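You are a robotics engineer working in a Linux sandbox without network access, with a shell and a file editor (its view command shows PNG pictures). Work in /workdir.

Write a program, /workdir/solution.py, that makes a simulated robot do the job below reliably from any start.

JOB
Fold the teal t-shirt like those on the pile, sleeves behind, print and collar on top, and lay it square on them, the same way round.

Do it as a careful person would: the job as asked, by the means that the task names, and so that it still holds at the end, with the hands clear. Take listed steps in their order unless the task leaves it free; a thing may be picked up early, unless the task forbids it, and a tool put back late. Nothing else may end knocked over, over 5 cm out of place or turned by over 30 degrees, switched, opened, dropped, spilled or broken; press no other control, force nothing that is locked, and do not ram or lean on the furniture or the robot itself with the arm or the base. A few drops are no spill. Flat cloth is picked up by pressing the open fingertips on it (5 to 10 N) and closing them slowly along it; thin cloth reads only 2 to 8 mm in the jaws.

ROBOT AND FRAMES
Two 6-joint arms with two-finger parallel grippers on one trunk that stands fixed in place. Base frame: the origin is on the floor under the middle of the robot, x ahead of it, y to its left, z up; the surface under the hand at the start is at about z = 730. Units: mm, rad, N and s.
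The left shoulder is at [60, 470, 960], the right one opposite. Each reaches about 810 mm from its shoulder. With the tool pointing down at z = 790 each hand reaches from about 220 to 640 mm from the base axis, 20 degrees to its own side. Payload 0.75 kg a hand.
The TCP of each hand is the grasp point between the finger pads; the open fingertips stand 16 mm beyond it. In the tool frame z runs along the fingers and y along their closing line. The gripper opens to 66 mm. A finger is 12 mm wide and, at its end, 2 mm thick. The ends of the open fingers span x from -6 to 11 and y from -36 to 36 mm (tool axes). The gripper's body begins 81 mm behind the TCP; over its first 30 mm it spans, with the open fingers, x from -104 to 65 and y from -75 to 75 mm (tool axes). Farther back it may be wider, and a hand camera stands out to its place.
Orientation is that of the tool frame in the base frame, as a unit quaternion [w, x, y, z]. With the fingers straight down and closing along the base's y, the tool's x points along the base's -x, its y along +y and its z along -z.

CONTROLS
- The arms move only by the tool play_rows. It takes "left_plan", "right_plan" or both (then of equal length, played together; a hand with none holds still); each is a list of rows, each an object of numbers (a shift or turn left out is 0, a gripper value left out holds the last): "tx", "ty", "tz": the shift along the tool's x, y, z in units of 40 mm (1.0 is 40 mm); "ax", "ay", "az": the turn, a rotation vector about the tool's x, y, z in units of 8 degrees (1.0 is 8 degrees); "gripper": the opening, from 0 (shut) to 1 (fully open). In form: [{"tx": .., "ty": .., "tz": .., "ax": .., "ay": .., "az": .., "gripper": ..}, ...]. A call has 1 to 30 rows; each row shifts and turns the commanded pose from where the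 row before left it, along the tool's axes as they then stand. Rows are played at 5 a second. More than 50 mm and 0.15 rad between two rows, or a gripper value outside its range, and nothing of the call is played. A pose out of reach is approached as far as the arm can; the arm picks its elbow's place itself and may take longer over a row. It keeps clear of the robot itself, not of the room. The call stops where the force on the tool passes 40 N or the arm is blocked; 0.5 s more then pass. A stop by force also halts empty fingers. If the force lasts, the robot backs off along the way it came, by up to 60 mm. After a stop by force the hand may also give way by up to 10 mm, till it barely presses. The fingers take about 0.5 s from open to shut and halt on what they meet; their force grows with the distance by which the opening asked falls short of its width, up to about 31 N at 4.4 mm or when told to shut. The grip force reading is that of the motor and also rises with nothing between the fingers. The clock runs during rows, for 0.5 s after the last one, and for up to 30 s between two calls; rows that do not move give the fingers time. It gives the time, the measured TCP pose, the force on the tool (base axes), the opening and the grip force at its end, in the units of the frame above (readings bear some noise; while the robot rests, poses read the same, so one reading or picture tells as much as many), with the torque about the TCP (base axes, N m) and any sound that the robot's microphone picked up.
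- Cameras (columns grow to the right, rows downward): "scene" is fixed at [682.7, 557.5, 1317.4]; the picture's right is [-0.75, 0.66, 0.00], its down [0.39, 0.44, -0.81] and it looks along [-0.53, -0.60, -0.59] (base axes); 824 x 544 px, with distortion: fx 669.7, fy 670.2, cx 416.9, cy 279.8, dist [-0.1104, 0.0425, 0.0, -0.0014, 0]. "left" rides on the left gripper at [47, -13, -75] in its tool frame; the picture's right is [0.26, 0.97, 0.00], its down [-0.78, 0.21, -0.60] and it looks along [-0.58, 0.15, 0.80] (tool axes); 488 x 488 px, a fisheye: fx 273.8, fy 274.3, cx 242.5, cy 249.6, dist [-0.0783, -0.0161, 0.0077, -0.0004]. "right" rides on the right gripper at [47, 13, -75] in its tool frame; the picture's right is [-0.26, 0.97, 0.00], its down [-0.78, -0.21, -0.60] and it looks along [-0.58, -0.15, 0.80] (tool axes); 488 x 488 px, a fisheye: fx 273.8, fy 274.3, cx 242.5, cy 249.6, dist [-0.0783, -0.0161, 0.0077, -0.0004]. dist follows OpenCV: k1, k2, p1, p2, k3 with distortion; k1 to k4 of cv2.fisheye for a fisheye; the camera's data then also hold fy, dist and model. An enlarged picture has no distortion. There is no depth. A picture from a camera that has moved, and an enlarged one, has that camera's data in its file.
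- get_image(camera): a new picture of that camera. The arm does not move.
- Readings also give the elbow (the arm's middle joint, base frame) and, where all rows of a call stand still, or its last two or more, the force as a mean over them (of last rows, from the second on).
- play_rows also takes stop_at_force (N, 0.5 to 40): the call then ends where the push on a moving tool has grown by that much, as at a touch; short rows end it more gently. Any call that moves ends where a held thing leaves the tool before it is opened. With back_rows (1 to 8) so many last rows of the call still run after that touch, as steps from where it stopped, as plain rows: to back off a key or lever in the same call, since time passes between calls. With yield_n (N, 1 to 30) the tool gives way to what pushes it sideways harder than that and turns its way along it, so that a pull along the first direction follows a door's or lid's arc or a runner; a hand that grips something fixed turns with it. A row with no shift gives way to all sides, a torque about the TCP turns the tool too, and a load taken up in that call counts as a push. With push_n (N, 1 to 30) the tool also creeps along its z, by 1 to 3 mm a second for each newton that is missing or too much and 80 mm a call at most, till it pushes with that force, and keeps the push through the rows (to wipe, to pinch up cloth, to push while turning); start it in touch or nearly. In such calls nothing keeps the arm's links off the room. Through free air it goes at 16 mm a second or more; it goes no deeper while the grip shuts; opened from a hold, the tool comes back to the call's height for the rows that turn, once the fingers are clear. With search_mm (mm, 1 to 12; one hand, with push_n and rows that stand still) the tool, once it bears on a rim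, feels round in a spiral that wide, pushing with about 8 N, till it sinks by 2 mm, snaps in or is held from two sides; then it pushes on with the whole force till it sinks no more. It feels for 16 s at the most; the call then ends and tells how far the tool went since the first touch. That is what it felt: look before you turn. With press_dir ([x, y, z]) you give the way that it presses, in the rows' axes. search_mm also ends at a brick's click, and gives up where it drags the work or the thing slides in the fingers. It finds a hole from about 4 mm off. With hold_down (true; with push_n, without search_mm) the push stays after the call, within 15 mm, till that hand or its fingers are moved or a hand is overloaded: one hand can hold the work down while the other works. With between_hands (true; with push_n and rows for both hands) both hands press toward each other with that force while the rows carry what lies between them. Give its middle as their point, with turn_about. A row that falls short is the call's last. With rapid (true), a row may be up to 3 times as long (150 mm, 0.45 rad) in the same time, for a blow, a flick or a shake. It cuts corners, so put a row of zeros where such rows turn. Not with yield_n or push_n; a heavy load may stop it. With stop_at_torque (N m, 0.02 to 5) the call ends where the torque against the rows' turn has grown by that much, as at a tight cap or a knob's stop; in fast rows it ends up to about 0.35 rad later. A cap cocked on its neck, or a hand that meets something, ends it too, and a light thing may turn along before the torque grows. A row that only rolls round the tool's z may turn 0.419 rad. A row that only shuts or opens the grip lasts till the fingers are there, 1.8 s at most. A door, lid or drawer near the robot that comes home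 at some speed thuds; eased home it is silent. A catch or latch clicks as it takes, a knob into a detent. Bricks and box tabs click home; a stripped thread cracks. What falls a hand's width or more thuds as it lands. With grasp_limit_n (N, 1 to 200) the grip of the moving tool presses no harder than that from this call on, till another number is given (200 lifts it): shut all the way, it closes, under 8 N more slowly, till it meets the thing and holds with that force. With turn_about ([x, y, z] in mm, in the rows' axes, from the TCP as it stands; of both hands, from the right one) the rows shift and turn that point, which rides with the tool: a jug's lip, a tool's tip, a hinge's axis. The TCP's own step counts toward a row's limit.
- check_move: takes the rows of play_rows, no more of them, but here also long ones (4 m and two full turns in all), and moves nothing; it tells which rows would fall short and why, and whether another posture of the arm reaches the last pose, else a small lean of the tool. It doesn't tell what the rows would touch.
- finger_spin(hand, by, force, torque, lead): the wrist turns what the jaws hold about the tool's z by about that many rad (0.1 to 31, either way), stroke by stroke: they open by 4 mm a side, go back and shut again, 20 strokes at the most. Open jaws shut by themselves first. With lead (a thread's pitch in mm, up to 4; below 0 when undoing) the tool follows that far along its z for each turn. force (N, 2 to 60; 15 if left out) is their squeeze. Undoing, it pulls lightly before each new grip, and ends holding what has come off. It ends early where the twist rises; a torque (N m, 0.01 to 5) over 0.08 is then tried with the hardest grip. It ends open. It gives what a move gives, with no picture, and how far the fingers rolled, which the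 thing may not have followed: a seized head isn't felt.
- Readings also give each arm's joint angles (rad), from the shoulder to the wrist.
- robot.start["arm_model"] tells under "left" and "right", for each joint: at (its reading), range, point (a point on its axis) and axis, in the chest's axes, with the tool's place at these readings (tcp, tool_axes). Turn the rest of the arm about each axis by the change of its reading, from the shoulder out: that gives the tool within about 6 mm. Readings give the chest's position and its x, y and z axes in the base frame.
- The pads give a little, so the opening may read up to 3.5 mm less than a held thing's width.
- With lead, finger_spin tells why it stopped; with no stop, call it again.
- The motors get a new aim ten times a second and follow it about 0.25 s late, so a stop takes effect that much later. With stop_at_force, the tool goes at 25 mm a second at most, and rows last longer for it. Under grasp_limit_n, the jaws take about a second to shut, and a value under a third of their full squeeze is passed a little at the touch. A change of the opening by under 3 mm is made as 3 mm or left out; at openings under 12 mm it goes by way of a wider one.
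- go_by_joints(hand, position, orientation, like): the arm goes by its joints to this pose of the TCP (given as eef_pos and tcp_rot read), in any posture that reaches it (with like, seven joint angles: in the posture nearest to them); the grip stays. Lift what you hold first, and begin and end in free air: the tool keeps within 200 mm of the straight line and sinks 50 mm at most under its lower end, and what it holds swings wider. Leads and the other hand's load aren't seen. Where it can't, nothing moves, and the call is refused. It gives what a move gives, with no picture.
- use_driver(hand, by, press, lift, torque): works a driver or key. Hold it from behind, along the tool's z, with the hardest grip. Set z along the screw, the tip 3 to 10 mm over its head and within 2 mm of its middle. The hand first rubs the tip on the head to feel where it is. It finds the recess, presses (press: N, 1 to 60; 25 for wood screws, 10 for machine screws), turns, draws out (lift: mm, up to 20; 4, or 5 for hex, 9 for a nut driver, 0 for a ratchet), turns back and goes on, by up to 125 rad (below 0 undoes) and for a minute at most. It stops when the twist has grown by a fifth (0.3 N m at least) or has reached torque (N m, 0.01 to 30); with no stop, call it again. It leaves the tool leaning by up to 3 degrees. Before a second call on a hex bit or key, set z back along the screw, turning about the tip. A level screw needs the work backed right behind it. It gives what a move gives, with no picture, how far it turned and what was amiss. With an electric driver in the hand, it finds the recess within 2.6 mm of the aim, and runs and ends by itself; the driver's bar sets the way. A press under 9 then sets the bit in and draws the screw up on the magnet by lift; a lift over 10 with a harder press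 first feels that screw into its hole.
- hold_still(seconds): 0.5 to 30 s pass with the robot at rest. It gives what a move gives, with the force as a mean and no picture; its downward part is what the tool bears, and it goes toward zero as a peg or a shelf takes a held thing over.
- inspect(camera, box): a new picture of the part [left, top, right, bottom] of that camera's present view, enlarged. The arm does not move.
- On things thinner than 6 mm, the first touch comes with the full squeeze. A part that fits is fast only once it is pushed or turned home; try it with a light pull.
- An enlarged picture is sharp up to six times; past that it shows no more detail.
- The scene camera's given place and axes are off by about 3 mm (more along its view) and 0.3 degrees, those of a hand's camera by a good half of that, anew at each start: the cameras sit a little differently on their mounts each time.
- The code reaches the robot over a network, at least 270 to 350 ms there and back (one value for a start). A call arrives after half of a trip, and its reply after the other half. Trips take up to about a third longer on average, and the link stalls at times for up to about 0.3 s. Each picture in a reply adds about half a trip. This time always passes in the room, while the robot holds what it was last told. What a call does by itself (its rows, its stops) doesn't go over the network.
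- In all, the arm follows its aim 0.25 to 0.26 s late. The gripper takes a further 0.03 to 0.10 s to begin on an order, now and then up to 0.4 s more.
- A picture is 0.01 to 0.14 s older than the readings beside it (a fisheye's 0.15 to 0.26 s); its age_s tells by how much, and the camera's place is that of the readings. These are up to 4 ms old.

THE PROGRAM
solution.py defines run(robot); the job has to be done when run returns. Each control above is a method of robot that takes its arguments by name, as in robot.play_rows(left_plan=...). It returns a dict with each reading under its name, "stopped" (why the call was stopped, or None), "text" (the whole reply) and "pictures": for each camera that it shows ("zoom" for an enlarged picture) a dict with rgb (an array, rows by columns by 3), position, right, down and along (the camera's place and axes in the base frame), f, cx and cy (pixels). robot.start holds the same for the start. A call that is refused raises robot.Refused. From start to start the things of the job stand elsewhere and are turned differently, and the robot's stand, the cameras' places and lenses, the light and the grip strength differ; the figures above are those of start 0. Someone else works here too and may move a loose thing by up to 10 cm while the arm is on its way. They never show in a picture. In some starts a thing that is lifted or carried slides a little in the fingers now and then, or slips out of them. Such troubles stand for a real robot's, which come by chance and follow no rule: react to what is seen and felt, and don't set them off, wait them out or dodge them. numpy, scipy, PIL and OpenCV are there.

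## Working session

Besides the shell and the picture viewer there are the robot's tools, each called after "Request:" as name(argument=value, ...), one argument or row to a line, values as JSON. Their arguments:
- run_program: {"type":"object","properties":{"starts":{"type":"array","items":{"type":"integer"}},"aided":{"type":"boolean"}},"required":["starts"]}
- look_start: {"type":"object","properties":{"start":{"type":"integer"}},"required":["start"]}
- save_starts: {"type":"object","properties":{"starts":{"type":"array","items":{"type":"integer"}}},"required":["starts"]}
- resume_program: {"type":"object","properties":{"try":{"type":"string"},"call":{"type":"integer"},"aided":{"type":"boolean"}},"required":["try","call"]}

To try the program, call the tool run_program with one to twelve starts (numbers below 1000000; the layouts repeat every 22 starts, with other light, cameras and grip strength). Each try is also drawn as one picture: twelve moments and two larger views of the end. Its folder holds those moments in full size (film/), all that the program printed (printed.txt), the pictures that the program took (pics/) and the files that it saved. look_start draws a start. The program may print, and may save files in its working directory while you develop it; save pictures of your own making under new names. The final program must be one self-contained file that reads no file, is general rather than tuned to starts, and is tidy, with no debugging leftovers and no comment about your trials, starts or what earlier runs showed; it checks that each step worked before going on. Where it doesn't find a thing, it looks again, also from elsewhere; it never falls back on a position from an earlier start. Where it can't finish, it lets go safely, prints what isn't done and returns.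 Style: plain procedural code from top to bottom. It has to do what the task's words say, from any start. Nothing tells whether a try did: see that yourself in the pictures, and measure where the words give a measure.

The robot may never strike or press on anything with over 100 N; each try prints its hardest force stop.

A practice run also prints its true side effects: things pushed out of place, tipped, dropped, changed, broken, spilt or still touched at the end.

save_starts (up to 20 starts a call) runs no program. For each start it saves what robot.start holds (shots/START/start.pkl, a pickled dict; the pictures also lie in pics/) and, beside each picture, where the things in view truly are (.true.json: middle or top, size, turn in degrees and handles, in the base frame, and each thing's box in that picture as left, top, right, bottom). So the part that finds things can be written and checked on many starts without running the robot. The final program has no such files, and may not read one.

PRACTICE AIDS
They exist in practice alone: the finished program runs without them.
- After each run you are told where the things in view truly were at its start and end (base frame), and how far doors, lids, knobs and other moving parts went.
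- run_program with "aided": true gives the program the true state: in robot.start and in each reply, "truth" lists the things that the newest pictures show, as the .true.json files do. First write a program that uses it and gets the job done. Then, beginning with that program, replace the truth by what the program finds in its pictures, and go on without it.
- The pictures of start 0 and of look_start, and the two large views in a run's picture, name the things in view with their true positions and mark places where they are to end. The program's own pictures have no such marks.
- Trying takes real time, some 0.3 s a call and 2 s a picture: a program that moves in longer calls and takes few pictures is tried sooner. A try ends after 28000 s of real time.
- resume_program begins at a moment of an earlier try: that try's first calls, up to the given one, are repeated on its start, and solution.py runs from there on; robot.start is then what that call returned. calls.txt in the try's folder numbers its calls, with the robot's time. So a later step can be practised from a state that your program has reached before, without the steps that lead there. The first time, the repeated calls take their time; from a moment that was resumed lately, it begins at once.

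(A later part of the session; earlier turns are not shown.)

```bash
cd /workdir/src; cat e_job.py
```

```text
# ---------------------------------------------------------------- folding

def abreast(line, half, ahead, height):
    """Both hands side by side across a line (a frame), their fingers closing along it."""
    return {hand: (at(line, ahead, SIDE[hand] * half, TABLE + height), down(line[2] - SIDE[hand] * 90)) for hand in HANDS}


def grips_across(line, ahead, offsets):
    return {hand: level(hand, at(line, ahead, SIDE[hand] * offsets[hand]), line[2] - SIDE[hand] * 90) for hand in HANDS}


def take_hem(shirt):
    """Picks the shirt up by its hem, first drawing that away from the robot if it lies too near."""
    for attempt in range(5):
        before = scene_view()
        lack = 240 - min(at(shirt, HEM, b)[0] for b in (-143, 143))
        station = grips_across(shirt, HEM + (105 if lack > 0 else 22), dict.fromkeys(HANDS, 143))
        hover(station, 36)
        if attempt > 2 or not changed(before):
            pinch(station, 36)
            if lack <= 0:
                return shirt
            way = (lack + 16) * heading(shirt[2])
            move(shifted(way / 3 + 25 * UP), shifted(way + 18 * UP), pace=10)
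            let_go(24, 90 * UP)
            shirt = shirt + way
        shirt = find_hem(shirt)
        tell("dragged")  #DEV
    raise Trouble("the hem stays too near the robot to be picked up")


def turn_over(shirt):
    """Hangs the shirt by its hem and lays it out again print up; returns about where it then lies."""
    half, length = half_span() + 2, COLLAR - HEM - 22
    hem, line = np.array([*at(shirt, HEM, 0)[:2], shirt[2]]), np.array([205., 92., -10.])
    hung = abreast(line, half, 5, length + 25)
    move(abreast(hem, half, 50, 60), abreast((hem + line) / 2, half, 90, 250), hung, pace=28)
    settle(hung)
    show("hung")  #DEV
    check_hold()
    move(abreast(line, half, 55, length - 18), abreast(line, half, 410, 60), abreast(line, half, 455, 14), pace=18)
    show("laid")  #DEV
    check_hold()
    let_go(26, 15 * heading(line[2]) + 30 * UP, 110 * UP)
    return np.array([*at(line, 150, 0)[:2], line[2] + 180])


def take_middle(shirt):
    """Picks the shirt up near both side seams, half way between collar and hem."""
    for attempt in range(3):
        shirt, views = find_front(shirt, TABLE + 5, PRINT + 0.5 * (SHOULDERS + FLANKS))
        tell("flipped")  #DEV
        before, offsets = scene_view(), {}
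        for hand in HANDS:
            reach = edge(views[hand], shirt, (FOLD - 10, -SIDE[hand] * 100), (0, -SIDE[hand]), 80)
            offsets[hand] = 143 if reach is None else np.clip(100 + reach - 23, 110, 145)
        log("offsets", offsets)  #DEV
        station = grips_across(shirt - [0, 0, 180], -FOLD, offsets)
        hover(station, 36)
        if not changed(before):
            break
    pinch(station, 36)


def fold_in_half():
    """Hangs the shirt from its middle and lays it down doubled, print on top; returns about where it then lies."""
    half, length = half_span() + 3, COLLAR - FOLD
    line = np.array([234., 172., 0.])
    lifted = {hand: (pose_of(hand)[0] + [-30, 0, 60], down(-SIDE[hand] * 90)) for hand in HANDS}
    hung = abreast(line, half, 0, length + 30)
    move(lifted, abreast(line, half, 60, 190), hung, pace=18)
    settle(hung)
    show("hung")  #DEV
    check_hold()
    laid = abreast(line, half, length + 25, 12)
    move(abreast(line, half, 38, length - 12), abreast(line, half, length - 20, 55), laid, pace=15)
    settle(laid)
    show("halved")  #DEV
    check_hold()
    let_go(26, np.array([10, 0, 30]), np.array([10, 0, 110]))
    return np.array([*at(line, COLLAR + 45, 0)[:2], 180])


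def find_doubled(near):
    """Finds the doubled shirt; returns its frame, the a of its fold and the points of the table that it covers."""
    shirt, views = find_front(near, TABLE + 14, PRINT + 0.5 * SHOULDERS)
    reach = edge(views[RIGHT] + views[LEFT], shirt, (-70, CREASE), (-1, 0), 110)
    a, b = within(shirt, np.moveaxis(GRID, -1, 0))
    cloth = GRID[(views[RIGHT] > 0.5) & (np.abs(a) < 140) & (np.abs(b) < 275)][::5]
    tell("half"); log("fold", reach, "cloth to y", cloth[:, 1].min())  #DEV
    return shirt, FOLD if reach is None else -70 - reach, cloth


def in_file(line, half, aside, z, swung):
    """Both hands on a line along the shirt, the right one at the collar; swung goes from 0 to 1 as they change places.

    Their bodies have no room side by side, so they lean out of each other's way.
    """
    right, left, sideways = (np.interp(swung, [0, 0.5, 0.75, 1], leans)
                             for leans in ([30, 20, 12, 0], [0, 12, 16, 16], [0, 0, 20, 35]))
    yaw = line[2]
    return {RIGHT: (at(line, half, aside, z), lean(down(yaw - 180), yaw - 180, right)),
            LEFT: (at(line, -half, aside, z), lean(lean(down(yaw), yaw, left), yaw - 90, sideways))}


def take_side(shirt):
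    """Picks the doubled shirt up along the line of one side fold.

    Returns the frames that the middle between the hands has there and is to have on the pile.
    """
    for attempt in range(3):
        pile = state["pile"] = find_pile(state["pile"])
        before = scene_view()
        shirt, fold, _ = find_doubled(shirt)
        grips = (COLLAR - 43, min(fold + 16, COLLAR - 203))
        middle, half = np.mean(grips), np.ptp(grips) / 2
        start = np.array([*at(shirt, middle, CREASE)[:2], shirt[2]])
        station = in_file(start, half, 0, TABLE + 7, 0)
        apart = {hand: (tip + [0, SIDE[hand] * 120, 170], down(shirt[2] - (180 if hand == RIGHT else 310)))
                 for hand, (tip, axes) in station.items()}
        travel(apart, 48)
        move({hand: (tip + 90 * UP, axes) for hand, (tip, axes) in station.items()}, pace=30)
        if attempt == 2 or not changed(before):
            break
        move(apart, pace=30)
    pinch(station, 48)
    return start, np.array([*at(pile, middle - (fold + COLLAR) / 2 + 2, 0)[:2], pile[2] + 357])


def fold_onto_pile(start, end):
    """Hangs the doubled shirt from that line, swings it round and lays it on the pile with both sides under."""
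    half = half_span() + 1
    top = PILE_TOP + 375
    move(*[in_file(start, half, -aside, TABLE + height, 0) for aside, height in ((30, 60), (40, 200), (20, 380))], pace=18, opening=0)
    show("hung")  #DEV
    check_hold()
    move(*[in_file(start + (end - start) * share, half, 60 * share, top, share) for share in np.linspace(0, 1, 9)[1:]])
    settle(in_file(end, half, 60, top, 1))
    show("turned"); tell("turned")  #DEV
    check_hold()
    skewed = end - [0, 0, 6]
    move(in_file(end, half, 44, PILE_TOP + 335, 1), in_file(skewed, half, -105, PILE_TOP + 188, 1), pace=12)
    show("back"); tell("back")  #DEV
    laid = in_file(end, half, 84, PILE_TOP + 22, 1)
    move(in_file(skewed, half, -95, PILE_TOP + 170, 1), in_file(end, half, 36, PILE_TOP + 62, 1), laid, pace=12)
    settle(laid)
    show("laid"); tell("laid")  #DEV
    check_hold()
    out = heading(end[2] + 90)
    let_go(28, 18 * out + 25 * UP, 30 * out + 130 * UP)
    move({**shifted(np.array([0, 200, 40]), [LEFT]), **shifted(np.array([0, -100, 40]), [RIGHT])}, pace=40)


# ---------------------------------------------------------------- sliding the pile
# A push is (its heading in the pile's frame, its length, its slant from that heading, the turn that it gives).
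# The fingers widen upward: with the tips tilted inward only they touch the pile, and what lies on it is spared.

OUTWARD, INWARD = [-19], range(26, -9, -3)


def slid(pile, push, share=1.):
    """The pile after a share of a push, or of each of many."""
    face, length, slant, spin = np.transpose(push)
    way = np.radians(pile[2] + face + slant + spin * share / 2)
    return pile + share * np.stack([length * np.cos(way), length * np.sin(way), spin], -1)


def against(pile, face, offset, tilts, clear=False):
    """The right hand's pose low at a side of the pile, with the first of the tilts that the arm can take, or None."""
    frame = pile + [0, 0, face]
    for tilt in tilts:
        gap = 29 if clear else max(2, 11 - 0.45 * tilt)
        tip = at(frame, -PILE_HALF[face % 180] - gap, offset, TABLE + (10 if tilt > 0 else 6))
        axes = lean(down(frame[2]), frame[2], tilt)
        if overreach(RIGHT, tip, axes) <= -3 and wrist_bent(RIGHT, tip, axes) and crowding(RIGHT, tip, axes) <= 0:
            return tip, axes
    return None


def stroke(pile, push, tilts):
    """The poses for a push with both open fingertips, or None."""
    face, length, slant, spin = push
    offset = -PILE_HALF[face % 180] * np.tan(np.radians(slant)) - 110 ** 2 * np.radians(spin) / length
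    if abs(offset) > PILE_HALF[(face + 90) % 180] - 42:
        return None
    poses = [against(pile, face, offset, tilts, clear=True)]
    for share in np.linspace(0, 1, 5):
        if poses[-1] is not None:
            poses.append(against(slid(pile, push, share), face, offset, tilts))
    return None if poses[-1] is None else poses


def pushes(face, lengths, slants, curves):
    return np.array([(face, length, slant, curve * length / 200) for length in lengths for slant in slants for curve in curves])


FETCHES = {face: pushes(face, range(10, 300, 10), range(-most, most + 1, 6), range(-48, 49, 8)) for face, most in ((90, 24), (180, 12))}
RETURNS = [pushes(face, range(10, 300, 10), (-6, 0, 6), range(-48, 49, 8)) for face in (-90, 0, 180)]
DETOURS = [push for face in (-90, 0) for push in pushes(face, range(60, 211, 30), [0], (-20, 0, 20, 40))]


def shove(poses):
    """Comes down beside the pile, pushes and goes up again; tells whether the pile was still there to be pushed."""
    before, (tip, axes) = scene_view(), poses[0]
    travel({RIGHT: (tip + 150 * UP, axes)})
    if changed(before):
        return False
    move({RIGHT: (tip + 25 * UP, axes)}, pace=30)
    move(*[{RIGHT: pose} for pose in poses], pace=10)
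    show("pushed")  #DEV
    settle({RIGHT: poses[-1]})
    show("pushed")  #DEV
    back = 12 * poses[-1][1][:, 0] * [1, 1, 0]
    move(shifted(back + 5 * UP, [RIGHT]), shifted(2 * back + 160 * UP, [RIGHT]), pace=25)
    return True


def strain(pile):
    """By how much the pile lies beyond where both hands can lay the shirt on it."""
    def distance(hand, a, b):
        return np.linalg.norm((at(pile, a, b) - SHOULDER[hand])[:2])
    return max(distance(LEFT, -100, -100) - 765, distance(LEFT, -100, 82) - 670,
               distance(RIGHT, 65, 82) - 670, 260 - at(pile, -100, 82)[0])


def push_nearer(pile, cloth):
    """The next push toward where both hands reach the pile, clear of the cloth (points on the table), or None."""
    def aside(frame):
        return np.degrees(np.arctan2(*within(frame - [0, 0, (frame[2] + 6) / 2], (390, -170)) * np.array([-1, 1])))

    def cost(push):
        frame = slid(pile, push)
        effort = 0.2 * push[1] + 0.6 * abs(push[2]) + 0.3 * abs(push[3])
        if push[0] == 180:
            return effort + 3 * abs(aside(frame) - 6) + abs(frame[2] + 6)
        a, b = within(frame, cloth.T)
        nearness = 125 - b[np.abs(a) < 135].min(initial=999)
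        return effort + 5 * max(strain(frame) + 4, 0) + 3 * max(nearness, 0) + 0.5 * abs(frame[0] - 390) + 1.5 * abs(frame[2] + 5)

    face = 180 if aside(pile) > 27 and pile[0] > 425 else 90
    return next((push for push in sorted(FETCHES[face], key=cost) if stroke(pile, push, OUTWARD)), None)


def fetch_pile(cloth):
    """Finds the pile and pushes it within reach of both hands."""
    pile = state["pile"] = find_pile(np.array([420., -320., 0.]), radius=260, swing=60)
    for _ in range(6):
        push = None if strain(pile) < 10 and pile[0] < 435 else push_nearer(pile, cloth)
        if push is None:
            break
        log("push", push, slid(pile, push), round(strain(slid(pile, push))))  #DEV
        if shove(stroke(pile, push, OUTWARD)):
            state.setdefault("home", pile)
            pile = slid(pile, push)
        pile = state["pile"] = find_pile(pile)
    if strain(pile) > 20:
        raise Trouble("the pile does not come within reach of both hands")


def miss(pile, home):
    return np.linalg.norm((pile - home) * [1, 1, 1.8], axis=-1)


def way_back(pile, home, count):
    """The cost and the first push of the best way home in at most so many pushes."""
    best = (3 * max(miss(pile, home), 10), None)
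    direct = [many[np.argmin(miss(slid(pile, many), home) + 0.15 * np.abs(many[:, 2:]).sum(1))] for many in RETURNS]
    for push in direct + (DETOURS if count > 1 else []):
        end = slid(pile, push)
        poses = count > 0 and miss(end, home) < miss(pile, home) - 8 and stroke(pile, push, INWARD)
        if poses:
            tilts = [np.degrees(-axes[2, 0]) for tip, axes in poses]
            cost = 20 + 2 * max(12 - min(tilts[1:]), 0) + 4 * max(4 - tilts[0], 0) + way_back(end, home, count - 1)[0]
            if cost < best[0]:
                best = (cost, push)
    return best


def return_pile():
    """Pushes the pile back to its place, but not against the robot's plate.

    It follows the pile by the print on top, and looks again part way through a long push.
    """
    pile, top, home = state["pile"], state["top"], state["home"]
    aim = home + [max(6, 205 - min(at(home, -PILE_HALF[0], b)[0] for b in (-95, 95))), 0, 0]
    a, b = within(top, pile)
    for _ in range(8):
        log("return", pile, aim, miss(pile, aim))  #DEV
        push = way_back(pile, aim, 3)[1] if miss(pile, aim) > 20 else None
        if push is None:
            break
        if push[1] > 170:
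            push = push * [1, 0.6, 1, 0.6]
        log("stroke", push, miss(slid(pile, push), aim), [round(np.degrees(np.arcsin(-p[1][2, 0]))) for p in stroke(pile, push, INWARD)])  #DEV
        seen = find_pile(slid(top, push) if shove(stroke(pile, push, INWARD)) else top, SHIRT_PRINT)
        pile = state["pile"] = np.array([*at(seen, a, b)[:2], pile[2] + seen[2] - top[2]])
        top = seen
    if np.linalg.norm((pile - home)[:2]) > 45 or abs(pile[2] - home[2]) > 27:
        raise Trouble("no push takes it any nearer")


# ---------------------------------------------------------------- the job

REST = {hand: (np.array([330., SIDE[hand] * 330., TABLE + 270]), down(-SIDE[hand] * 45)) for hand in HANDS}


def pat_down():
    """Presses the folds flat, then looks where the shirt lies on the pile."""
    pile = state["pile"]
    spots = [(-72, 66), (0, 66), (66, 66), (66, -66), (0, -66), (-72, -66), (-72, 0)]
    above, low = ([{RIGHT: (at(pile, a, b, PILE_TOP + height), down(pile[2] + 90))} for a, b in spots] for height in (75, 5))
    travel(above[0], 40)
    for over, on in zip(above, low):
        move(over, pace=30)
        move(on, pace=12)
        show("pat")  #DEV
        move(over)
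    move(shifted(60 * UP, [RIGHT]), pace=30)
    top = state["top"] = find_pile(pile, SHIRT_PRINT)
    log("packet", within(pile, top), top[2] - pile[2]); survey(pile, "laid")  #DEV
    if np.abs(within(pile, top)).max() > 25 or abs(top[2] - pile[2]) > 12:
        print("Not done: the shirt does not lie square on the pile.")


def fold_and_stack():
    start = state["robot"].start["pictures"]
    near = search(sum(top_view(camera, TABLE + 3) for camera in start.values()), FLAT_SHIRT, np.array([550., 100., 0.]), 600, 60)
    shirt, cameras, errors = find_flat_shirt(near)
    correct_hands(cameras, errors)
    tell("flat")  #DEV
    take_middle(turn_over(take_hem(shirt)))
    shirt, _, cloth = find_doubled(fold_in_half())
    travel({LEFT: REST[LEFT]})
    fetch_pile(cloth)
    fold_onto_pile(*take_side(shirt))
    travel({LEFT: REST[LEFT]})
    pat_down()
    if "home" in state:
        return_pile()
    survey(state["pile"], "home")  #DEV
    travel(REST)


def set_down():
    """Lowers whatever the hands still hold, lets go of it and lifts them clear."""
    state["aim"].update({hand: pose_of(hand) for hand in HANDS})
    shut = [hand for hand in HANDS if state["reply"][hand + "_gripper_width"] < 15]
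    try:
        if shut:
            move(shifted(min(0, PILE_TOP + 60 - min(pose_of(hand)[0][2] for hand in shut)) * UP, shut))
        let_go(40, max(0, TABLE + 220 - min(pose_of(hand)[0][2] for hand in HANDS)) * UP)
    except (Trouble, state["robot"].Refused):
        state["robot"].play_rows(left_plan=[{"gripper": 1}], right_plan=[{"gripper": 1}])


def run(robot):
    state.clear()
    state.update(robot=robot, reply=robot.start, error={hand: (np.zeros(3), np.eye(3)) for hand in HANDS})
    state.update(command={hand: reading(hand) for hand in HANDS}, aim={hand: pose_of(hand) for hand in HANDS})
    try:
        fold_and_stack()
    except (Trouble, robot.Refused) as trouble:
        log("TROUBLE", trouble)  #DEV
        set_down()
        print("Not done:", "the pile is not back in its place" if "top" in state else "the shirt is not folded and stacked", "-", trouble)
    finish()  #DEV
```

```bash
cd /workdir/src; cat z_dev.py z_film.py build.py; ls /workdir/dev /workdir/runs | head -150
```

```text
import time
np.set_printoptions(precision=1, suppress=True, linewidth=250, legacy="1.25")
T0 = time.time()
def log(*a):
    with open("log.txt", "a") as f: f.write(" ".join(str(np.round(x, 1)) if isinstance(x, (float, tuple)) else str(x) for x in a) + "\n")
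def show(tag):
    r = state["reply"]; t = "%s t=%.0f/%.0f %s" % (tag, r["t"], time.time() - T0, (r["stopped"] or "")[:45])
    for s in HANDS:
        t += " | %s %s e%s F%s w%s g%.0f" % (s[0], pose_of(s)[0].round().astype(int), (reading(s)[0] - state["command"][s][0]).round().astype(int), np.round(r[s + "_ft_force"]).astype(int), r[s + "_gripper_width"], r[s + "_grip_force"])
    log(t)
def pile_truth():
    t = {a["centre"][2]: a for c in ("scene", "right") for a in state["truth"].get(c, []) if a["name"].startswith("folded")}
    return [np.r_[t[k]["centre"][:2], t[k]["yaw"] + 90] for k in sorted(t)[::-1]]
def tell(tag):
    picture("scene")
    t = [a for c in ("scene", "right", "left") for a in state["truth"].get(c, []) if a["name"] == "teal t-shirt"]
    if t: t = t[0]; log("T", tag, "top", t["top_z"], "corners", np.array(t["corners"], int)[:, :2].tolist(), "own", np.array(t["own_corners"], int).tolist(), "neck", t["neck"], "open", t["lies_open"])
def zoom(p, r=200):
    c = state["robot"].start["pictures"]["scene"]; d = np.r_[p[:2], 780] - c["position"]; z = d @ c["along"]
    u, v, k = c["f"] * (d @ c["right"]) / z + c["cx"], c["f"] * (d @ c["down"]) / z + c["cy"], c["f"] * r / z
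    box = [max(0, u - k), max(0, v - 0.7 * k), min(823, u + k), min(543, v + 0.7 * k)]
    if box[2] - box[0] > 30 and box[3] - box[1] > 30: return state["robot"].inspect(camera="scene", box=[int(x) for x in box])
def finish():
    picture("right"); tell("end"); log("endpile", pile_truth()); show("end")

def survey(p, tag):
    M = np.array([[-0.26, 0.97, 0], [-0.78, -0.21, -0.6], [-0.58, -0.15, 0.8]]); M = Rotation.from_matrix(M).as_matrix()
    R = np.array([-heading(p[2]), heading(p[2] + 90), -UP]).T @ M
    eye = np.r_[p[:2], 1100] - 25 * heading(p[2]); st = {RIGHT: (eye - R @ [47, 13, -91], R)}
    travel(st); jaws(66, [RIGHT])
    state["robot"].inspect(camera="right", box=[102, 100, 382, 360]); picture("right"); tell(tag)
    log("S", tag, "pile", pile_truth()); zoom(p, 170)

def guard(f):
    def g(*a):
        try: return f(*a)
        except Exception as e: log("DEVERR", f.__name__, repr(e))
    return g
survey, tell, finish = map(guard, (survey, tell, finish))

import sys
FILM = {"fold_in_half": 3, "fold_onto_pile": 4}
_move = move
def snap(tag, p, r):
    c = state["robot"].start["pictures"]["scene"]; d = p - c["position"]; z = d @ c["along"]
    u, v, k = c["f"] * (d @ c["right"]) / z + c["cx"], c["f"] * (d @ c["down"]) / z + c["cy"], c["f"] * r / z
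    box = [max(0, u - k), max(0, v - 0.8 * k), min(823, u + k), min(543, v + 0.8 * k)]
    rep = state["robot"].inspect(camera="scene", box=[int(x) for x in box])
    t = [a for a in rep.get("truth", []) if a["name"] == "teal t-shirt"]
    log("F", tag, [pose_of(h)[0].round().astype(int).tolist() for h in HANDS], *([np.array(t[0]["own_corners"], int).tolist(), t[0]["neck"]] if t else []))
def move(*stations, pace=20, opening=None):
    who = sys._getframe(1).f_code.co_name
    if who not in FILM or pace > 15: return _move(*stations, pace=pace, opening=opening)
    path = in_steps(state["aim"], stations, pace, 0.12); n = FILM[who]
    p = np.array([340, 170, 820.]) if who == "fold_in_half" else np.r_[state["pile"][:2], 880]
    if not state.get(who): state[who] = 1; snap(who, p, 250)
    for i in range(0, len(path), n):
        _move(*path[i:i + n], pace=pace + 1, opening=opening); snap(who, p, 250)
def return_pile(): pass
import sys,re
src="".join(open('/workdir/src/%s.py'%n).read() for n in ('a_base','b_see','c_move','d_look','e_job'))
if len(sys.argv)>1 and sys.argv[1]=='final':
    src="".join(l for l in src.splitlines(True) if not l.rstrip().endswith('#DEV'))
else:
    src+=open('/workdir/src/z_dev.py').read()
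    for n in sys.argv[1:]: src+=open('/workdir/src/%s.py'%n).read()
open('/workdir/solution.py','w').write(src)
/workdir/dev:
an4.py
an5.py
an6.py
crop.py
dry.py
dry2.py
e1.py
e10.py
e11.py
e2.py
e3.py
e4.py
e5.py
e6.py
e7.py
e8.py
e9.py
fin.py
fm.py
geo.py
lib0.py
lib1.py
lib2.py
mont.py
plan.py
prt.py
reg.py
src_016
src_018
st2.py
st3.py
stage.py
t1.py
t2.py
t3.py
t4.py
t5.py
t6.py
t7.py
tmpl.py
top.py
tv.py

/workdir/runs:
003_start1
004_start0
005_start21
005_start3
006_start11
006_start15
006_start2
006_start21
006_start3
006_start5
006_start6
006_start7
007_start0
007_start13
007_start18
007_start21
007_start7
007_start9
008_start0
008_start13
008_start7
008_start9
009_start0
009_start11
009_start13
009_start15
009_start2
009_start3
009_start5
009_start7
010_start1
010_start11
010_start12
010_start13
010_start15
010_start18
010_start21
010_start3
010_start5
010_start7
010_start9
011_start0
011_start12
011_start13
011_start15
011_start7
011_start9
012_start0
012_start1
012_start11
012_start12
012_start13
012_start15
012_start7
012_start9
013_start0
013_start10
013_start11
013_start13
013_start17
013_start18
013_start4
013_start9
014_start0
014_start11
014_start13
014_start14
014_start18
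014_start19
014_start4
014_start7
015_start0
015_start12
015_start14
015_start16
015_start18
015_start2
015_start7
015_start8
016_start22
016_start25
016_start26
016_start29
016_start33
016_start35
016_start36
016_start40
017_start44
017_start46
017_start47
017_start52
017_start54
017_start55
017_start60
017_start65
018_start44
018_start46
018_start47
018_start52
018_start54
018_start55
018_start60
018_start65
019_start66
019_start68
```

```bash
cd /workdir/dev; for f in top.py st3.py fm.py an5.py an6.py dry2.py; do echo "=== $f"; cat $f; done; cat ../runs/019_start66/log.txt | cut -c1-260
```

```text
=== top.py
# to-scale top views of the packet in the top slab's frame (1 px = 1 mm), slab outline overlaid
from st2 import *
import re
def render(d,f,P,C,z=795):
    c=cam(f); R,D=C['right']; p=tcp_of(c,'right') if False else None
    full=sorted(g for g in glob.glob(d+'/pics/*_right.png') if g<f)
    c0=dict(c); M=np.array(MOUNT['right'][1]); A=np.array([c['right'],c['down'],c['along']])
    p=c['position']-(A.T@np.linalg.inv(M.T))@MOUNT['right'][0]
    c['position']=p+D+R@(c['position']-p)
    for k in ('right','down','along'): c[k]=R@c[k]
    a,b=np.meshgrid(np.arange(150,-150,-1.),np.arange(125,-125,-1.),indexing='ij')
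    X=np.r_[P[:2],z]+a[...,None]*heading(P[2])+b[...,None]*heading(P[2]+90)
    u,v,ok=geo.project(c,X); im=cv2.remap(c['rgb'],np.float32(u),np.float32(v),cv2.INTER_LINEAR).copy()
    cv2.rectangle(im,(125-94,150-114),(125+94,150+114),(255,0,0),1)
    return im
if __name__=='__main__':
    ims=[]; k=int(os.environ.get('K',-1))
    for d in sys.argv[1:]:
        z=[f for f in sorted(glob.glob(d+'/pics/*zoom.png')) if cam(f)['position'][2]<1200]
        if not z: continue
        t=open(d+'/log.txt').read(); S=re.findall(r'^S .*pile \[array\(\[(.*?)\]',t,re.M) or re.findall(r'^pile .*?array\(\[(.*?)\]',t.split('\npacket')[0],re.M)[-1:]+re.findall(r'^pile .*?array\(\[(.*?)\]',t,re.M)[-1:]+re.findall(r'^endpile .*?array\(\[(.*?)\]',t,re.M)
        for i in ([k] if k!=99 else range(len(z))):
            im=render(d,z[i],np.array(eval(S[i])),calib2(d)); cv2.putText(im,d.split('start')[1],(3,14),0,0.5,(0,0,255),2); ims.append(im)
    n=int(os.environ.get('N',4))
    while len(ims)%n: ims.append(ims[0]*0)
    geo.save('/workdir/pics/m.png',np.vstack([np.hstack(ims[i:i+n]) for i in range(0,len(ims),n)]))
=== st3.py
from st2 import *
from top import render
import re
rows=[]; H=int(os.environ.get('H',250))
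def fit(im): return cv2.resize(im,None,fx=H/im.shape[0],fy=H/im.shape[0],interpolation=cv2.INTER_AREA)
for d in sys.argv[1:]:
    C=calib2(d); L=looks0(d); r=[]
    r.append(fit(geo.ortho(fix(L[-3][0],C),736,700,200,330,-220,1.5)))
    r.append(fit(geo.ortho(fix(L[-1][0],C),742,540,220,420,-80,1.2)))
    z=sorted(glob.glob(d+'/pics/*zoom.png')); zs=[f for f in z if cam(f)['position'][2]>1200]; zr=[f for f in z if f not in zs]
    S=re.findall(r'^S .*pile \[array\(\[(.*?)\]',open(d+'/log.txt').read(),re.M)
    if zr and S: r.append(fit(render(d,zr[0],np.array(eval(S[0])),C)))
    if zs: r.append(fit(cv2.imread(zs[0])[...,::-1]))
    im=np.hstack(r).copy(); cv2.putText(im,os.path.basename(d),(5,18),0,0.55,(255,0,0),2); rows.append(im)
w=max(r.shape[1] for r in rows)
geo.save('/workdir/pics/m.png',np.vstack([np.pad(r,((0,0),(0,w-r.shape[1]),(0,0))) for r in rows]))
=== fm.py
import sys,glob,os,cv2,numpy as np,json
tag=sys.argv[1]; W=int(os.environ.get('W',300)); N=int(os.environ.get('N',5)); ims=[]
for d in sys.argv[2:]:
    F=[l for l in open(d+'/log.txt') if l.startswith('F ')]
    z=[f for f in sorted(glob.glob(d+'/pics/*zoom.png')) if json.load(open(f[:-4]+'.json'))['position'][2]>1200]
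    r=[]
    for l,f in zip(F,z):
        if l.split()[1]==tag:
            im=cv2.resize(cv2.imread(f),(W,int(W*.8)),interpolation=cv2.INTER_AREA); cv2.putText(im,d.split('start')[1]+' %d'%len(r),(4,14),0,.5,(0,0,255),1); r.append(im)
            if os.environ.get('P'): print(l.strip()[len(tag)+3:])
    r=eval('r[%s]'%os.environ.get('S',':'))
    while len(r)%N: r.append(r[0]*0)
    ims+=r
cv2.imwrite('/workdir/pics/m.png',np.vstack([np.hstack(ims[i:i+N]) for i in range(0,len(ims),N)]))
=== an5.py
import sys,re,glob,numpy as np
exec(open('/workdir/src/a_base.py').read())
np.set_printoptions(precision=0,suppress=True,linewidth=200)
def own(l): return np.array(eval(re.search(r'own (\[\[.*?\]\])',l).group(1)),float)
def neck(l): return np.array(eval(re.search(r'neck (\[.*?\])',l).group(1)),float)
def hands(l): return [np.array(x.split(),float) for x in re.findall(r'\| [lr] \[(.*?)\]',l)]
def arr(s): return np.array(s.replace(',',' ').split(),float)
for d in sys.argv[1:]:
    L=open(d+'/log.txt').read().splitlines()
    try:
        i=max(k for k,l in enumerate(L) if l.startswith('T flipped')); F=arr(re.search(r'\[(.*?)\]',[l for l in L[:i] if l.startswith('front')][-1]).group(1))
        o=own(L[i]); sh=hands([l for l in L[i:] if l.startswith('shut')][0])
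        j=max(k for k,l in enumerate(L) if l.startswith('T half')); G=arr(re.search(r'\[(.*?)\]',[l for l in L[:j] if l.startswith('front')][-1]).group(1)); p=own(L[j])
        t='%s flip yaw %.0f hemR %s hemL %s neck %.0f gripR %s gripL %s | half x %.0f yaw %.0f hem a %s fold %s'%(d.split('/')[-1].replace('start',''),F[2],np.array(within(F,o[0])),np.array(within(F,o[1])),within(F,neck(L[i]))[0],np.array(within(F,sh[1])),np.array(within(F,sh[0])),G[0],G[2],np.array([within(G,q)[0] for q in p[:2]]),L[j+1].split()[1])
        k=[k for k,l in enumerate(L) if l.startswith('T laid')]
        if k:
            P=arr(re.findall(r'array\(\[(.*?)\]',[l for l in L[:k[0]] if l.startswith('pile')][-1])[0]); q=own(L[k[0]])
            t+=' | laid %s'%' '.join(str(np.array(within(P,x))) for x in q)
        print(re.sub(r'\[\s+','[',re.sub(r'\.(?=[\s\]])','',t)))
    except Exception as e: print(d,repr(e))
=== an6.py
exec(open('an5.py').read().split('for d in sys.argv')[0])
for d in sys.argv[1:]:
    L=open(d+'/log.txt').read().splitlines()
    try:
        k=[k for k,l in enumerate(L) if l.startswith('T turned')][0]; h=hands(L[k-1]); v=h[1]-h[0]; m=(h[0]+h[1])/2
        Hf=np.r_[m[:2],np.degrees(np.arctan2(v[1],v[0]))]
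        P=arr(re.findall(r'array\(\[(.*?)\]',[l for l in L[:k] if l.startswith('pile')][-1])[0])
        f=lambda F,x,z: str(np.r_[within(F,x),x[2]-z])
        t=d.split('/')[-1].replace('start','')+' span %.0f hang '%np.linalg.norm(v)+' '.join(f(Hf,x,m[2]) for x in [*own(L[k])[:3],neck(L[k])])
        for tag in ('T back','T laid'):
            q=own([l for l in L if l.startswith(tag)][0]); t+=' |'+tag[1:]+' '+' '.join(f(P,x,772) for x in q[1:3])
        w=[re.findall(r' w([\d.]+)',l) for l in L if l.startswith(('shut','turned'))][-2:]
        print(re.sub(r'\s+',' ',re.sub(r'\[\s+','[',re.sub(r'\.(?=[\s\]])','',t))),'R',w[0][1],w[1][1],'L',w[0][0],w[1][0])
    except Exception as e: print(d,repr(e))
=== dry2.py
# kinematic dry run of solution.py with mocked seeing; tracks joints by IK
import sys,pickle,numpy as np,json,os,time
from scipy.spatial.transform import Rotation as Rot
sys.path.insert(0,'/workdir/dev')
from tv import tf,tp
D='/tmp/dry'+sys.argv[1]; os.makedirs(D,exist_ok=True); os.chdir(D)
src=open('/workdir/solution.py').read()
def mkfk(m,chest):
    J=m['at']; P=np.array(m['point'],float)+chest; A=np.array(m['axis'],float); A/=np.linalg.norm(A,axis=1)[:,None]+1e-12; q0=np.array(m['at']); rng=np.array(m['range'])
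    free=rng[:,1]-rng[:,0]>0.1
    def fk(q):
        R=np.eye(3); t=np.zeros(3); ax=[];pt=[]; Ms=Rot.from_rotvec(A*(q-q0)[:,None]).as_matrix()
        for i in range(len(J)):
            ax.append(R@A[i]); pt.append(R@P[i]+t); t=t+R@(P[i]-Ms[i]@P[i]); R=R@Ms[i]
        p=R@(np.array(m['tcp'])+chest)+t; Q=R@np.array(m['tool_axes']).T
        return p,Q,np.vstack([np.cross(ax,p-np.array(pt)).T,200*np.array(ax).T])*free
    return fk,q0.copy(),rng
ls=np.linspace
BOX=np.array([(x,y,z) for X,Y,Z in ((ls(-104,-30,6),ls(-28,28,5),ls(-95,-135,4)),(ls(-30,30,4),ls(-75,75,9),(-75,-90,-105)),((45,65),(-25,0,25),(-70,-90)),((-35,0,35),(-35,0,35),(-130,-160,-200))) for x in X for y in Y for z in Z],float)
def in_fn(n):
    f=sys._getframe()
    while f:
        if f.f_code.co_name==n: return True
        f=f.f_back
for st in sys.argv[1:]:
    open('log.txt','w'); st=int(st)
    d=pickle.load(open(f'/workdir/shots/{st}/start.pkl','rb'))
    g={}; exec(src,g); n=[0]; K={s:mkfk(d['arm_model'][s],np.array(d['chest position'])) for s in('left','right')}; Qs={s:K[s][1] for s in K}; warn={}
    def note(k,v):
        f=sys._getframe(); names=[]
        while f: names.append(f.f_code.co_name); f=f.f_back
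        nm=[x for x in names if x in('take_hem','take_side','take_middle','turn_over','fold_in_half','fold_onto_pile','fetch_pile','pat_down','return_pile','find_pile','look_from')][:1]
        k=(k,*nm); warn[k]=max(warn.get(k,-1e9),round(v))
    cur={}
    class R:
        Refused=KeyError
        start=d
        def play_rows(self,**k):
            r=dict(d,text=''); m=max(len(k.get(s+'_plan',[])) for s in K); assert 1<=m<=30
            for i in range(m):
                for s in K:
                    p,Q=cur.setdefault(s,g['reading'](s))
                    if s+'_plan' not in k: continue
                    row=k[s+'_plan'][i]; t=np.array([row[x] for x in('tx','ty','tz')])*40; a=np.radians(np.array([row[x] for x in('ax','ay','az')])*8)
                    assert np.linalg.norm(t)<50 and np.linalg.norm(a)<.15
                    p,Q=cur[s]=(p+Q@t,Q@Rot.from_rotvec(a).as_matrix()); q=Qs[s]
                    for it in range(3):
                        pp,QQ,J=K[s][0](q); e=np.r_[p-pp,200*Rot.from_matrix(Q@QQ.T).as_rotvec()]; q=q+J.T@np.linalg.solve(J@J.T+30*np.eye(6),e)
                    Qs[s]=q; over=np.degrees(np.maximum(K[s][2][:,0]-q,q-K[s][2][:,1])); over[2]=-99
                    if over.max()>-3: note('%s q%d'%(s[0],over.argmax()),over.max())
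                    if np.linalg.norm(e)>8: note(s[0]+' ik',np.linalg.norm(e))
                if np.linalg.norm(cur['left'][0]-cur['right'][0])<420:
                    A,B=[cur[s][0]+BOX@cur[s][1].T for s in K]; dd=np.linalg.norm(A[:,None]-B[None],axis=-1).min()
                    if dd<5: note('near',-dd)
                    if os.environ.get('V') and in_fn(os.environ['V']) and i%3==0: print('%3.0f'%dd,*[(cur[s][0].round().astype(int),(cur[s][1][:,2]*100).round().astype(int),np.degrees(Qs[s])[[0,1,3,4,5,6]].round().astype(int)) for s in K][0],'|',*[(cur[s][0].round().astype(int),(cur[s][1][:,2]*100).round().astype(int),np.degrees(Qs[s])[[4,5,6]].round().astype(int)) for s in K][1])
            if os.environ.get('Q') and in_fn(os.environ['Q']): print(cur['right'][0].round(),cur['right'][1][:,2].round(2),np.degrees(Qs['right']).round())
            for s in K:
                p,Q=cur[s]; r[s+'_eef_pos']=p; q=Rot.from_matrix(Q).as_quat(); r[s+'_tcp_rot']=[q[3],*q[:3]]; r[s+'_ft_force']=[0,0,20]; r[s+'_gripper_width']=3
            n[0]+=m*0.2+0.85
            return r
        def get_image(self,camera): return d
        def inspect(self,**k): return d
    W={'shirt':tf(st),'pile':np.array({3:(484,-367,-7),17:(504,-320,1),21:(532,-352,-7)}.get(st,tp(st)),float)}
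    def flat(near):
        if 'n' in W: W['shirt'][0]+=234-min(g['at'](W['shirt'],-344,b)[0] for b in(-143,143))+12
        W['n']=1; g['look_from'](*g['places_round'](g['at'](W['shirt'],-120,0))[0]); return W['shirt'].copy(),None,None
    def front(near,z,pattern):
        g['look_from'](*g['places_round'](g['at'](near,-40,0))[0])
        own=np.stack(g['within'](near,np.moveaxis(g['GRID'],-1,0)),-1); v=np.where((own[...,0]>-115)&(own[...,0]<104)&(np.abs(own[...,1])<np.where(np.abs(own[...,0]+20)<50,225,167)),1.,-1.)
        return near,dict(left=v,right=v)
    def locate(views,pattern,near,*a):
        if 'p' not in W: W['p']=1; return W['pile']
        return near
    g.update(find_hem=lambda n:n,changed=lambda b:False,survey=lambda *a:None,pat=lambda *a:None,find_flat_shirt=flat,correct_hands=lambda *a:None,find_front=front,locate=locate,tell=lambda t:None,finish=lambda:None,pile_truth=lambda:None,top_view=lambda *a:0,search=lambda *a:None,picture=lambda n:None,show=lambda t:None)
    for k in ('moved','unmoved'): g[k]=lambda *a:k=='unmoved'
    t0=time.time(); g['run'](R())
    print(st,'sim %.0f cpu %.0f'%(n[0],time.time()-t0),warn,' '.join(' '.join(l.split()) for l in open('log.txt') if l.startswith(('UNR','TROU','stroke'))))
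flat [547.4 120.7 -10.2] {'left': array([-0.6,  2.2, -2.2,  0.5, -2.8, -0.8]), 'right': array([ 3.8,  0.7,  3.3, -3.5, -0.4,  4.5])} {'left': 0.63, 'right': 0.63, 'scene': 0.42}
T flat top 739.0 corners [[244, 341], [184, 13], [510, -133], [600, 364]] own [[184, 13, 732], [244, 341, 732], [600, 364, 733], [510, -133, 733]] neck [642.0, 100.0, 732.0] open 1.0
   press {'l': (array([1., 1., 4.]), 5.7), 'r': (array([-0.,  1.,  6.]), 4.8)}
   press {'l': (array([2., 1., 3.]), 13.2), 'r': (array([0., 1., 4.]), 8.3)}
   press {'r': (array([0., 1., 4.]), 11.0)}
shut t=25/88  | l [339 303 732] e[ 8 -2  9] F[ 2  1 14] w8.6 g4 | r [285  25 734] e[ 2  8 14] F[ 4 11 10] w5.7 g5
hem [255.2  -4.2 730. ] [306.9 325.8 730. ] 1.4 1.0
T dragged top 759.0 corners [[312, 308], [264, -5], [493, -130], [584, 365]] own [[264, -5, 733], [313, 301, 745], [584, 365, 732], [493, -130, 732]] neck [626.0, 102.0, 732.0] open 0.9
   press {'l': (array([1., 1., 4.]), 5.2), 'r': (array([1., 1., 6.]), 6.3)}
   press {'l': (array([1., 1., 2.]), 7.9), 'r': (array([1., 1., 5.]), 7.6)}
   press {'l': (array([2., 0., 2.]), 18.0), 'r': (array([1., 1., 5.]), 9.9)}
shut t=53/184  | l [330 298 732] e[12 -3 12] F[ 3  0 16] w8.3 g5 | r [280  18 735] e[ 3  6 15] F[-1  0 12] w7.5 g4
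hung t=58/217  | l [ 232  234 1187] e[-1  1 -2] F[ -5   9 -14] w2.9 g24 | r [ 185  -48 1180] e[  3   3 -10] F[ 1  3 -3] w3.4 g33
laid t=68/264  | l [679 150 754] e[ 1 -4 10] F[ 5 -4  4] w2.9 g24 | r [ 626 -124  749] e[-2  4  5] F[10  7  3] w3.4 g34
  print left [360.4  63.2 171.5] 0.8 0.9
  print right [364.1  55.  170. ] 0.8 1.0
  print scene [360.1  56.7 170.5] 0.6 1.0
front [362.   58.5 172. ]
T flipped top 768.0 corners [[375, 269], [300, -117], [662, -140], [713, 152]] own [[655, -144, 754], [705, 153, 743], [371, 251, 762], [302, -105, 749]] neck [268.0, 70.0, 732.0] open 1.0
offsets {'left': 142.0, 'right': 142.0}
   press {'l': (array([ 2., -1.,  7.]), 3.8), 'r': (array([-0.,  1.,  6.]), 4.2)}
   press {'l': (array([ 2., -1.,  4.]), 5.6), 'r': (array([-0.,  1.,  5.]), 6.4)}
   press {'l': (array([ 2., -1.,  3.]), 10.8), 'r': (array([0., 1., 4.]), 10.6)}
shut t=100/373  | l [497 182 733] e[ 6 -4 12] F[ 3 -2  9] w3.1 g33 | r [457 -97 734] e[ 2  6 14] F[-4 -4 11] w8.3 g4
hung t=107/405  | l [232 317 978] e[-2  1 -4] F[ 4 -2 -7] w3.1 g33 | r [233  28 981] e[ -1   1 -14] F[ -2  -8 -10] w3.1 g25
halved t=114/436  | l [478 312 743] e[-2 -4  6] F[-13   5   5] w3.1 g33 | r [479  32 741] e[-1  4  4] F[15 18  5] w3.1 g24
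  print left [380.2 173.1 179.6] 0.8 0.9
  print right [378.4 169.8 178.9] 0.7 1.0
  print scene [378.  164.6 179.8] 0.7 1.0
front [378.9 170.6 178.7]
T half top 767.0 corners [[481, 327], [351, 381], [359, -43], [488, 10]] own [[330, 7, 732], [298, 306, 733], [351, 351, 753], [348, -21, 749]] neck [286.0, 168.0, 736.0] open 0.5
fold 46.0 cloth to y -38.0
  print right [ 444.8 -308.1    1.2] 0.9 1.0
  print scene [ 423. -375.   -1.] 0.0 0.0
pile [ 444.8 -308.1    1.2] [array([ 444., -310.,    2.]), array([ 455., -317.,   -1.])]
push [ 90.  140.   24.  -11.2] [ 397.8 -176.3  -10. ] -4
pushed t=141/474  | l [330 329 997] e[ 0 -1 -3] F[ 6 -2  1] w66.0 g0 | r [ 403 -294  742] e[0 0 6] F[-12 -10   4] w66.0 g0
pushed t=142/476  | l [330 329 998] e[ 0 -1 -2] F[ 7 -3  0] w66.0 g0 | r [ 403 -294  741] e[ 0  0 11] F[-13 -11  16] w66.0 g0
  print right [ 387.5 -177.7   -2.6] 0.9 1.0
  print scene [330.7 -46.9  -0.5] 0.6 0.3
pile [ 387.5 -177.7   -2.6] [array([ 391., -181.,   -2.]), array([ 407., -204.,   -4.])]
push [90.  10.   0.  -2.4] [ 388.2 -167.7   -5. ] -4
pushed t=157/490  | l [330 329 998] e[ 0 -1 -2] F[ 4 -1  0] w66.0 g0 | r [ 329 -279  741] e[ 1 -2  5] F[ -9 -11   6] w66.0 g0
pushed t=158/491  | l [330 329 998] e[ 0 -1 -2] F[ 4 -2 -2] w66.0 g0 | r [ 329 -278  740] e[ 3 -2  9] F[-5 -8 14] w65.8 g0
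  print right [ 390.1 -164.1   -5.5] 0.9 1.0
  print scene [344.3 -80.7 -47.4] 0.5 0.4
pile [ 390.1 -164.1   -5.5] [array([ 395., -167.,   -5.]), array([ 409., -193.,   -7.])]
  print right [ 390.4 -164.1   -5.4] 0.9 1.0
  print scene [334.8 -46.7  -2.5] 0.6 0.3
pile [ 390.4 -164.1   -5.5] [array([ 395., -167.,   -5.]), array([ 409., -193.,   -7.])]
  print left [379.8 172.9 179.6] 0.8 0.9
  print right [377.2 169.4 178.9] 0.7 1.0
  print scene [378.  164.7 179.8] 0.8 1.0
front [378.2 170.3 178.8]
T half top 767.0 corners [[481, 327], [351, 381], [359, -43], [488, 10]] own [[330, 7, 732], [298, 306, 733], [351, 351, 753], [348, -21, 749]] neck [286.0, 168.0, 736.0] open 0.5
fold 46.0 cloth to y -106.0
   press {'r': (array([2., 1., 6.]), 4.3), 'l': (array([ 2., -1.,  5.]), 5.3)}
   press {'r': (array([1., 1., 3.]), 4.1), 'l': (array([1., 0., 1.]), 4.5)}
   press {'r': (array([ 0., -0., -0.]), 5.2), 'l': (array([ 1.,  0., -1.]), 6.1)}
   press {'r': (array([ 1.,  1., -1.]), 7.8), 'l': (array([ 1., -0., -1.]), 9.0)}
   press {'r': (array([ 1.,  1., -1.]), 8.3)}
   press {'r': (array([ 2.,  2., -2.]), 10.3)}
shut t=199/599  | l [477  64 736] e[ 6 -2 12] F[0 1 9] w6.5 g9 | r [316  71 735] e[ 5  7 19] F[ 0 -2 10] w4.4 g34
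hung t=204/633  | l [ 481   81 1090] e[  4  -4 -20] F[ 2 -1 -5] w3.1 g33 | r [ 316   91 1094] e[  2   4 -16] F[ 8 32 13] w4.2 g32
turned t=214/685  | l [ 312  -94 1143] e[ 5  0 -4] F[  8 -11  10] w3.1 g34 | r [ 467 -114 1145] e[-2  1  2] F[10  9 12] w3.6 g33
T turned top 1157.0 corners [[304, -78], [289, -118], [534, -134], [534, -134]] own [[478, -114, 1086], [493, -98, 900], [450, -150, 821], [400, -84, 1024]] neck [513.0, -124.0, 1074.0] open 0.1
back t=220/718  | l [ 282 -242  958] e[ 8  2 -2] F[-2 12  1] w3.1 g33 | r [ 431 -282  953] e[-1  3 -7] F[15  9  3] w3.6 g33
T back top 968.0 corners [[305, -195], [252, -267], [489, -298], [457, -187]] own [[436, -282, 894], [449, -185, 794], [428, -172, 781], [362, -247, 834]] neck [472.0, -297.0, 877.0] open 0.2
laid t=227/770  | l [313 -63 785] e[  2   7 -20] F[ 2 -2 -8] w3.1 g34 | r [468 -91 795] e[-5  1  5] F[-19 -16   2] w3.6 g33
T laid top 821.0 corners [[287, -61], [286, -240], [497, -250], [506, -100]] own [[473, -129, 778], [451, -160, 777], [430, -163, 775], [387, -179, 793]] neck [502.0, -169.0, 775.0] open 0.3
pat t=244/800  | l [332 325 998] e[ 2 -5 -2] F[ 8 -6  1] w66.0 g0 | r [328 -88 788] e[ 3  4 11] F[3 4 5] w39.5 g0
pat t=249/814  | l [331 326 998] e[ 1 -4 -2] F[ 7 -4  1] w66.0 g0 | r [398 -95 788] e[ 1  3 11] F[4 4 5] w39.5 g0
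pat t=254/827  | l [331 326 999] e[ 1 -4 -2] F[ 6 -3  1] w66.0 g0 | r [ 464 -102  789] e[ 1  2 12] F[4 4 6] w39.5 g0
pat t=260/839  | l [331 326 999] e[ 1 -4 -1] F[ 6 -3  0] w66.0 g0 | r [ 452 -232  787] e[ 2  4 10] F[5 3 6] w39.5 g0
pat t=265/851  | l [331 327 999] e[ 1 -4 -1] F[ 3 -2 -1] w66.0 g0 | r [ 388 -227  789] e[ 3  3 12] F[4 2 7] w39.5 g0
pat t=271/866  | l [331 327 999] e[ 1 -3 -1] F[ 3 -2 -1] w66.0 g0 | r [ 315 -220  789] e[ 3  3 12] F[3 2 7] w39.5 g0
pat t=276/883  | l [ 331  327 1000] e[ 1 -3  0] F[ 3 -2  0] w66.0 g0 | r [ 321 -155  789] e[ 2  2 12] F[3 2 5] w39.5 g0
  print right [ 396.8 -171.1   -1.1] 0.8 0.9
  print scene [391.9 -43.9 -16.1] 1.0 0.2
pile [ 396.9 -171.1   -0.9] [array([ 395., -167.,   -5.]), array([ 409., -193.,   -7.])]
packet [ 7.1 -6.3] 4.5
T laid top 804.0 corners [[485, -78], [286, -64], [283, -245], [492, -255]] own [[467, -131, 773], [450, -163, 780], [429, -164, 775], [386, -180, 793]] neck [497.0, -174.0, 773.0] open 0.3
S laid pile [array([ 395., -167.,   -5.]), array([ 409., -193.,   -7.])]
return [ 390.4 -164.1   -5.5] [ 450.8 -308.1    1.2] 156.6
stroke [-90. 150.   6.  18.] 41.1 [17, 23, 26, 26, 26, 26]
pushed t=307/951  | l [ 331  327 1001] e[ 1 -3  1] F[1 0 0] w66.0 g0 | r [ 355 -224  738] e[-4  1 -2] F[ 9 12 -8] w65.5 g0
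pushed t=308/958  | l [ 331  327 1001] e[ 1 -3  1] F[ 2 -1  0] w66.0 g0 | r [ 357 -228  738] e[-7 -2 -4] F[ 0  0 -8] w65.5 g0
  print right [ 428.  -316.8   16.2] 0.8 0.9
  print scene [ 567.  -251.    11.1] 0.0 0.0
pile [ 428.  -316.8   16.2] [array([ 417., -309.,   12.]), array([ 434., -302.,   11.])]
return [ 419.8 -312.    11.7] [ 450.8 -308.1    1.2] 36.5
stroke [ 0.  30.   0.  -7.2] 6.0 [2, 5, 5, 5, 8, 8]
pushed t=329/992  | l [ 331  327 1002] e[ 1 -3  2] F[ 0  0 -1] w66.0 g0 | r [ 321 -268  749] e[-3 -1  9] F[-12 -11   9] w65.8 g1
STOP stopped in row 1 (right hand): the force on the tool passed its limit at 40 N (the readings are from after the stop); the commanded pose is now the measured one t=330/998 stopped in row 1 (right hand): the force on t | l [ 331  327 1002] e[ 1 -3  2] F[ 1 
pushed t=330/998 stopped in row 1 (right hand): the force on t | l [ 331  327 1002] e[ 1 -3  2] F[ 1 -1  0] w66.0 g0 | r [ 322 -268  749] e[0 0 0] F[2 3 7] w65.8 g1
  print right [ 457.  -316.3    9.2] 0.8 0.9
  print scene [ 549. -251.    8.] 0.0 0.0
pile [ 457.  -316.3    9.3] [array([ 446., -307.,    5.]), array([ 445., -301.,    9.])]
return [ 449.4 -310.6    4.7] [ 450.8 -308.1    1.2] 6.9
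T home top 804.0 corners [[519, -208], [324, -234], [352, -410], [559, -382]] own [[512, -263, 773], [501, -299, 779], [481, -303, 775], [442, -327, 793]] neck [550.0, -301.0, 773.0] open 0.3
S home pile [array([ 446., -307.,    5.]), array([ 445., -301.,    9.])]
T end top 804.0 corners [[519, -208], [324, -234], [352, -410], [559, -382]] own [[512, -263, 773], [501, -299, 779], [481, -303, 775], [442, -327, 793]] neck [550.0, -301.0, 773.0] open 0.3
endpile [array([ 446., -307.,    5.]), array([ 445., -301.,    9.])]
end t=348/1021  | l [ 331  327 1002] e[ 1 -3  2] F[0 0 1] w66.0 g0 | r [ 333 -329  997] e[ 3  1 -3] F[12  4  4] w65.5 g0
```

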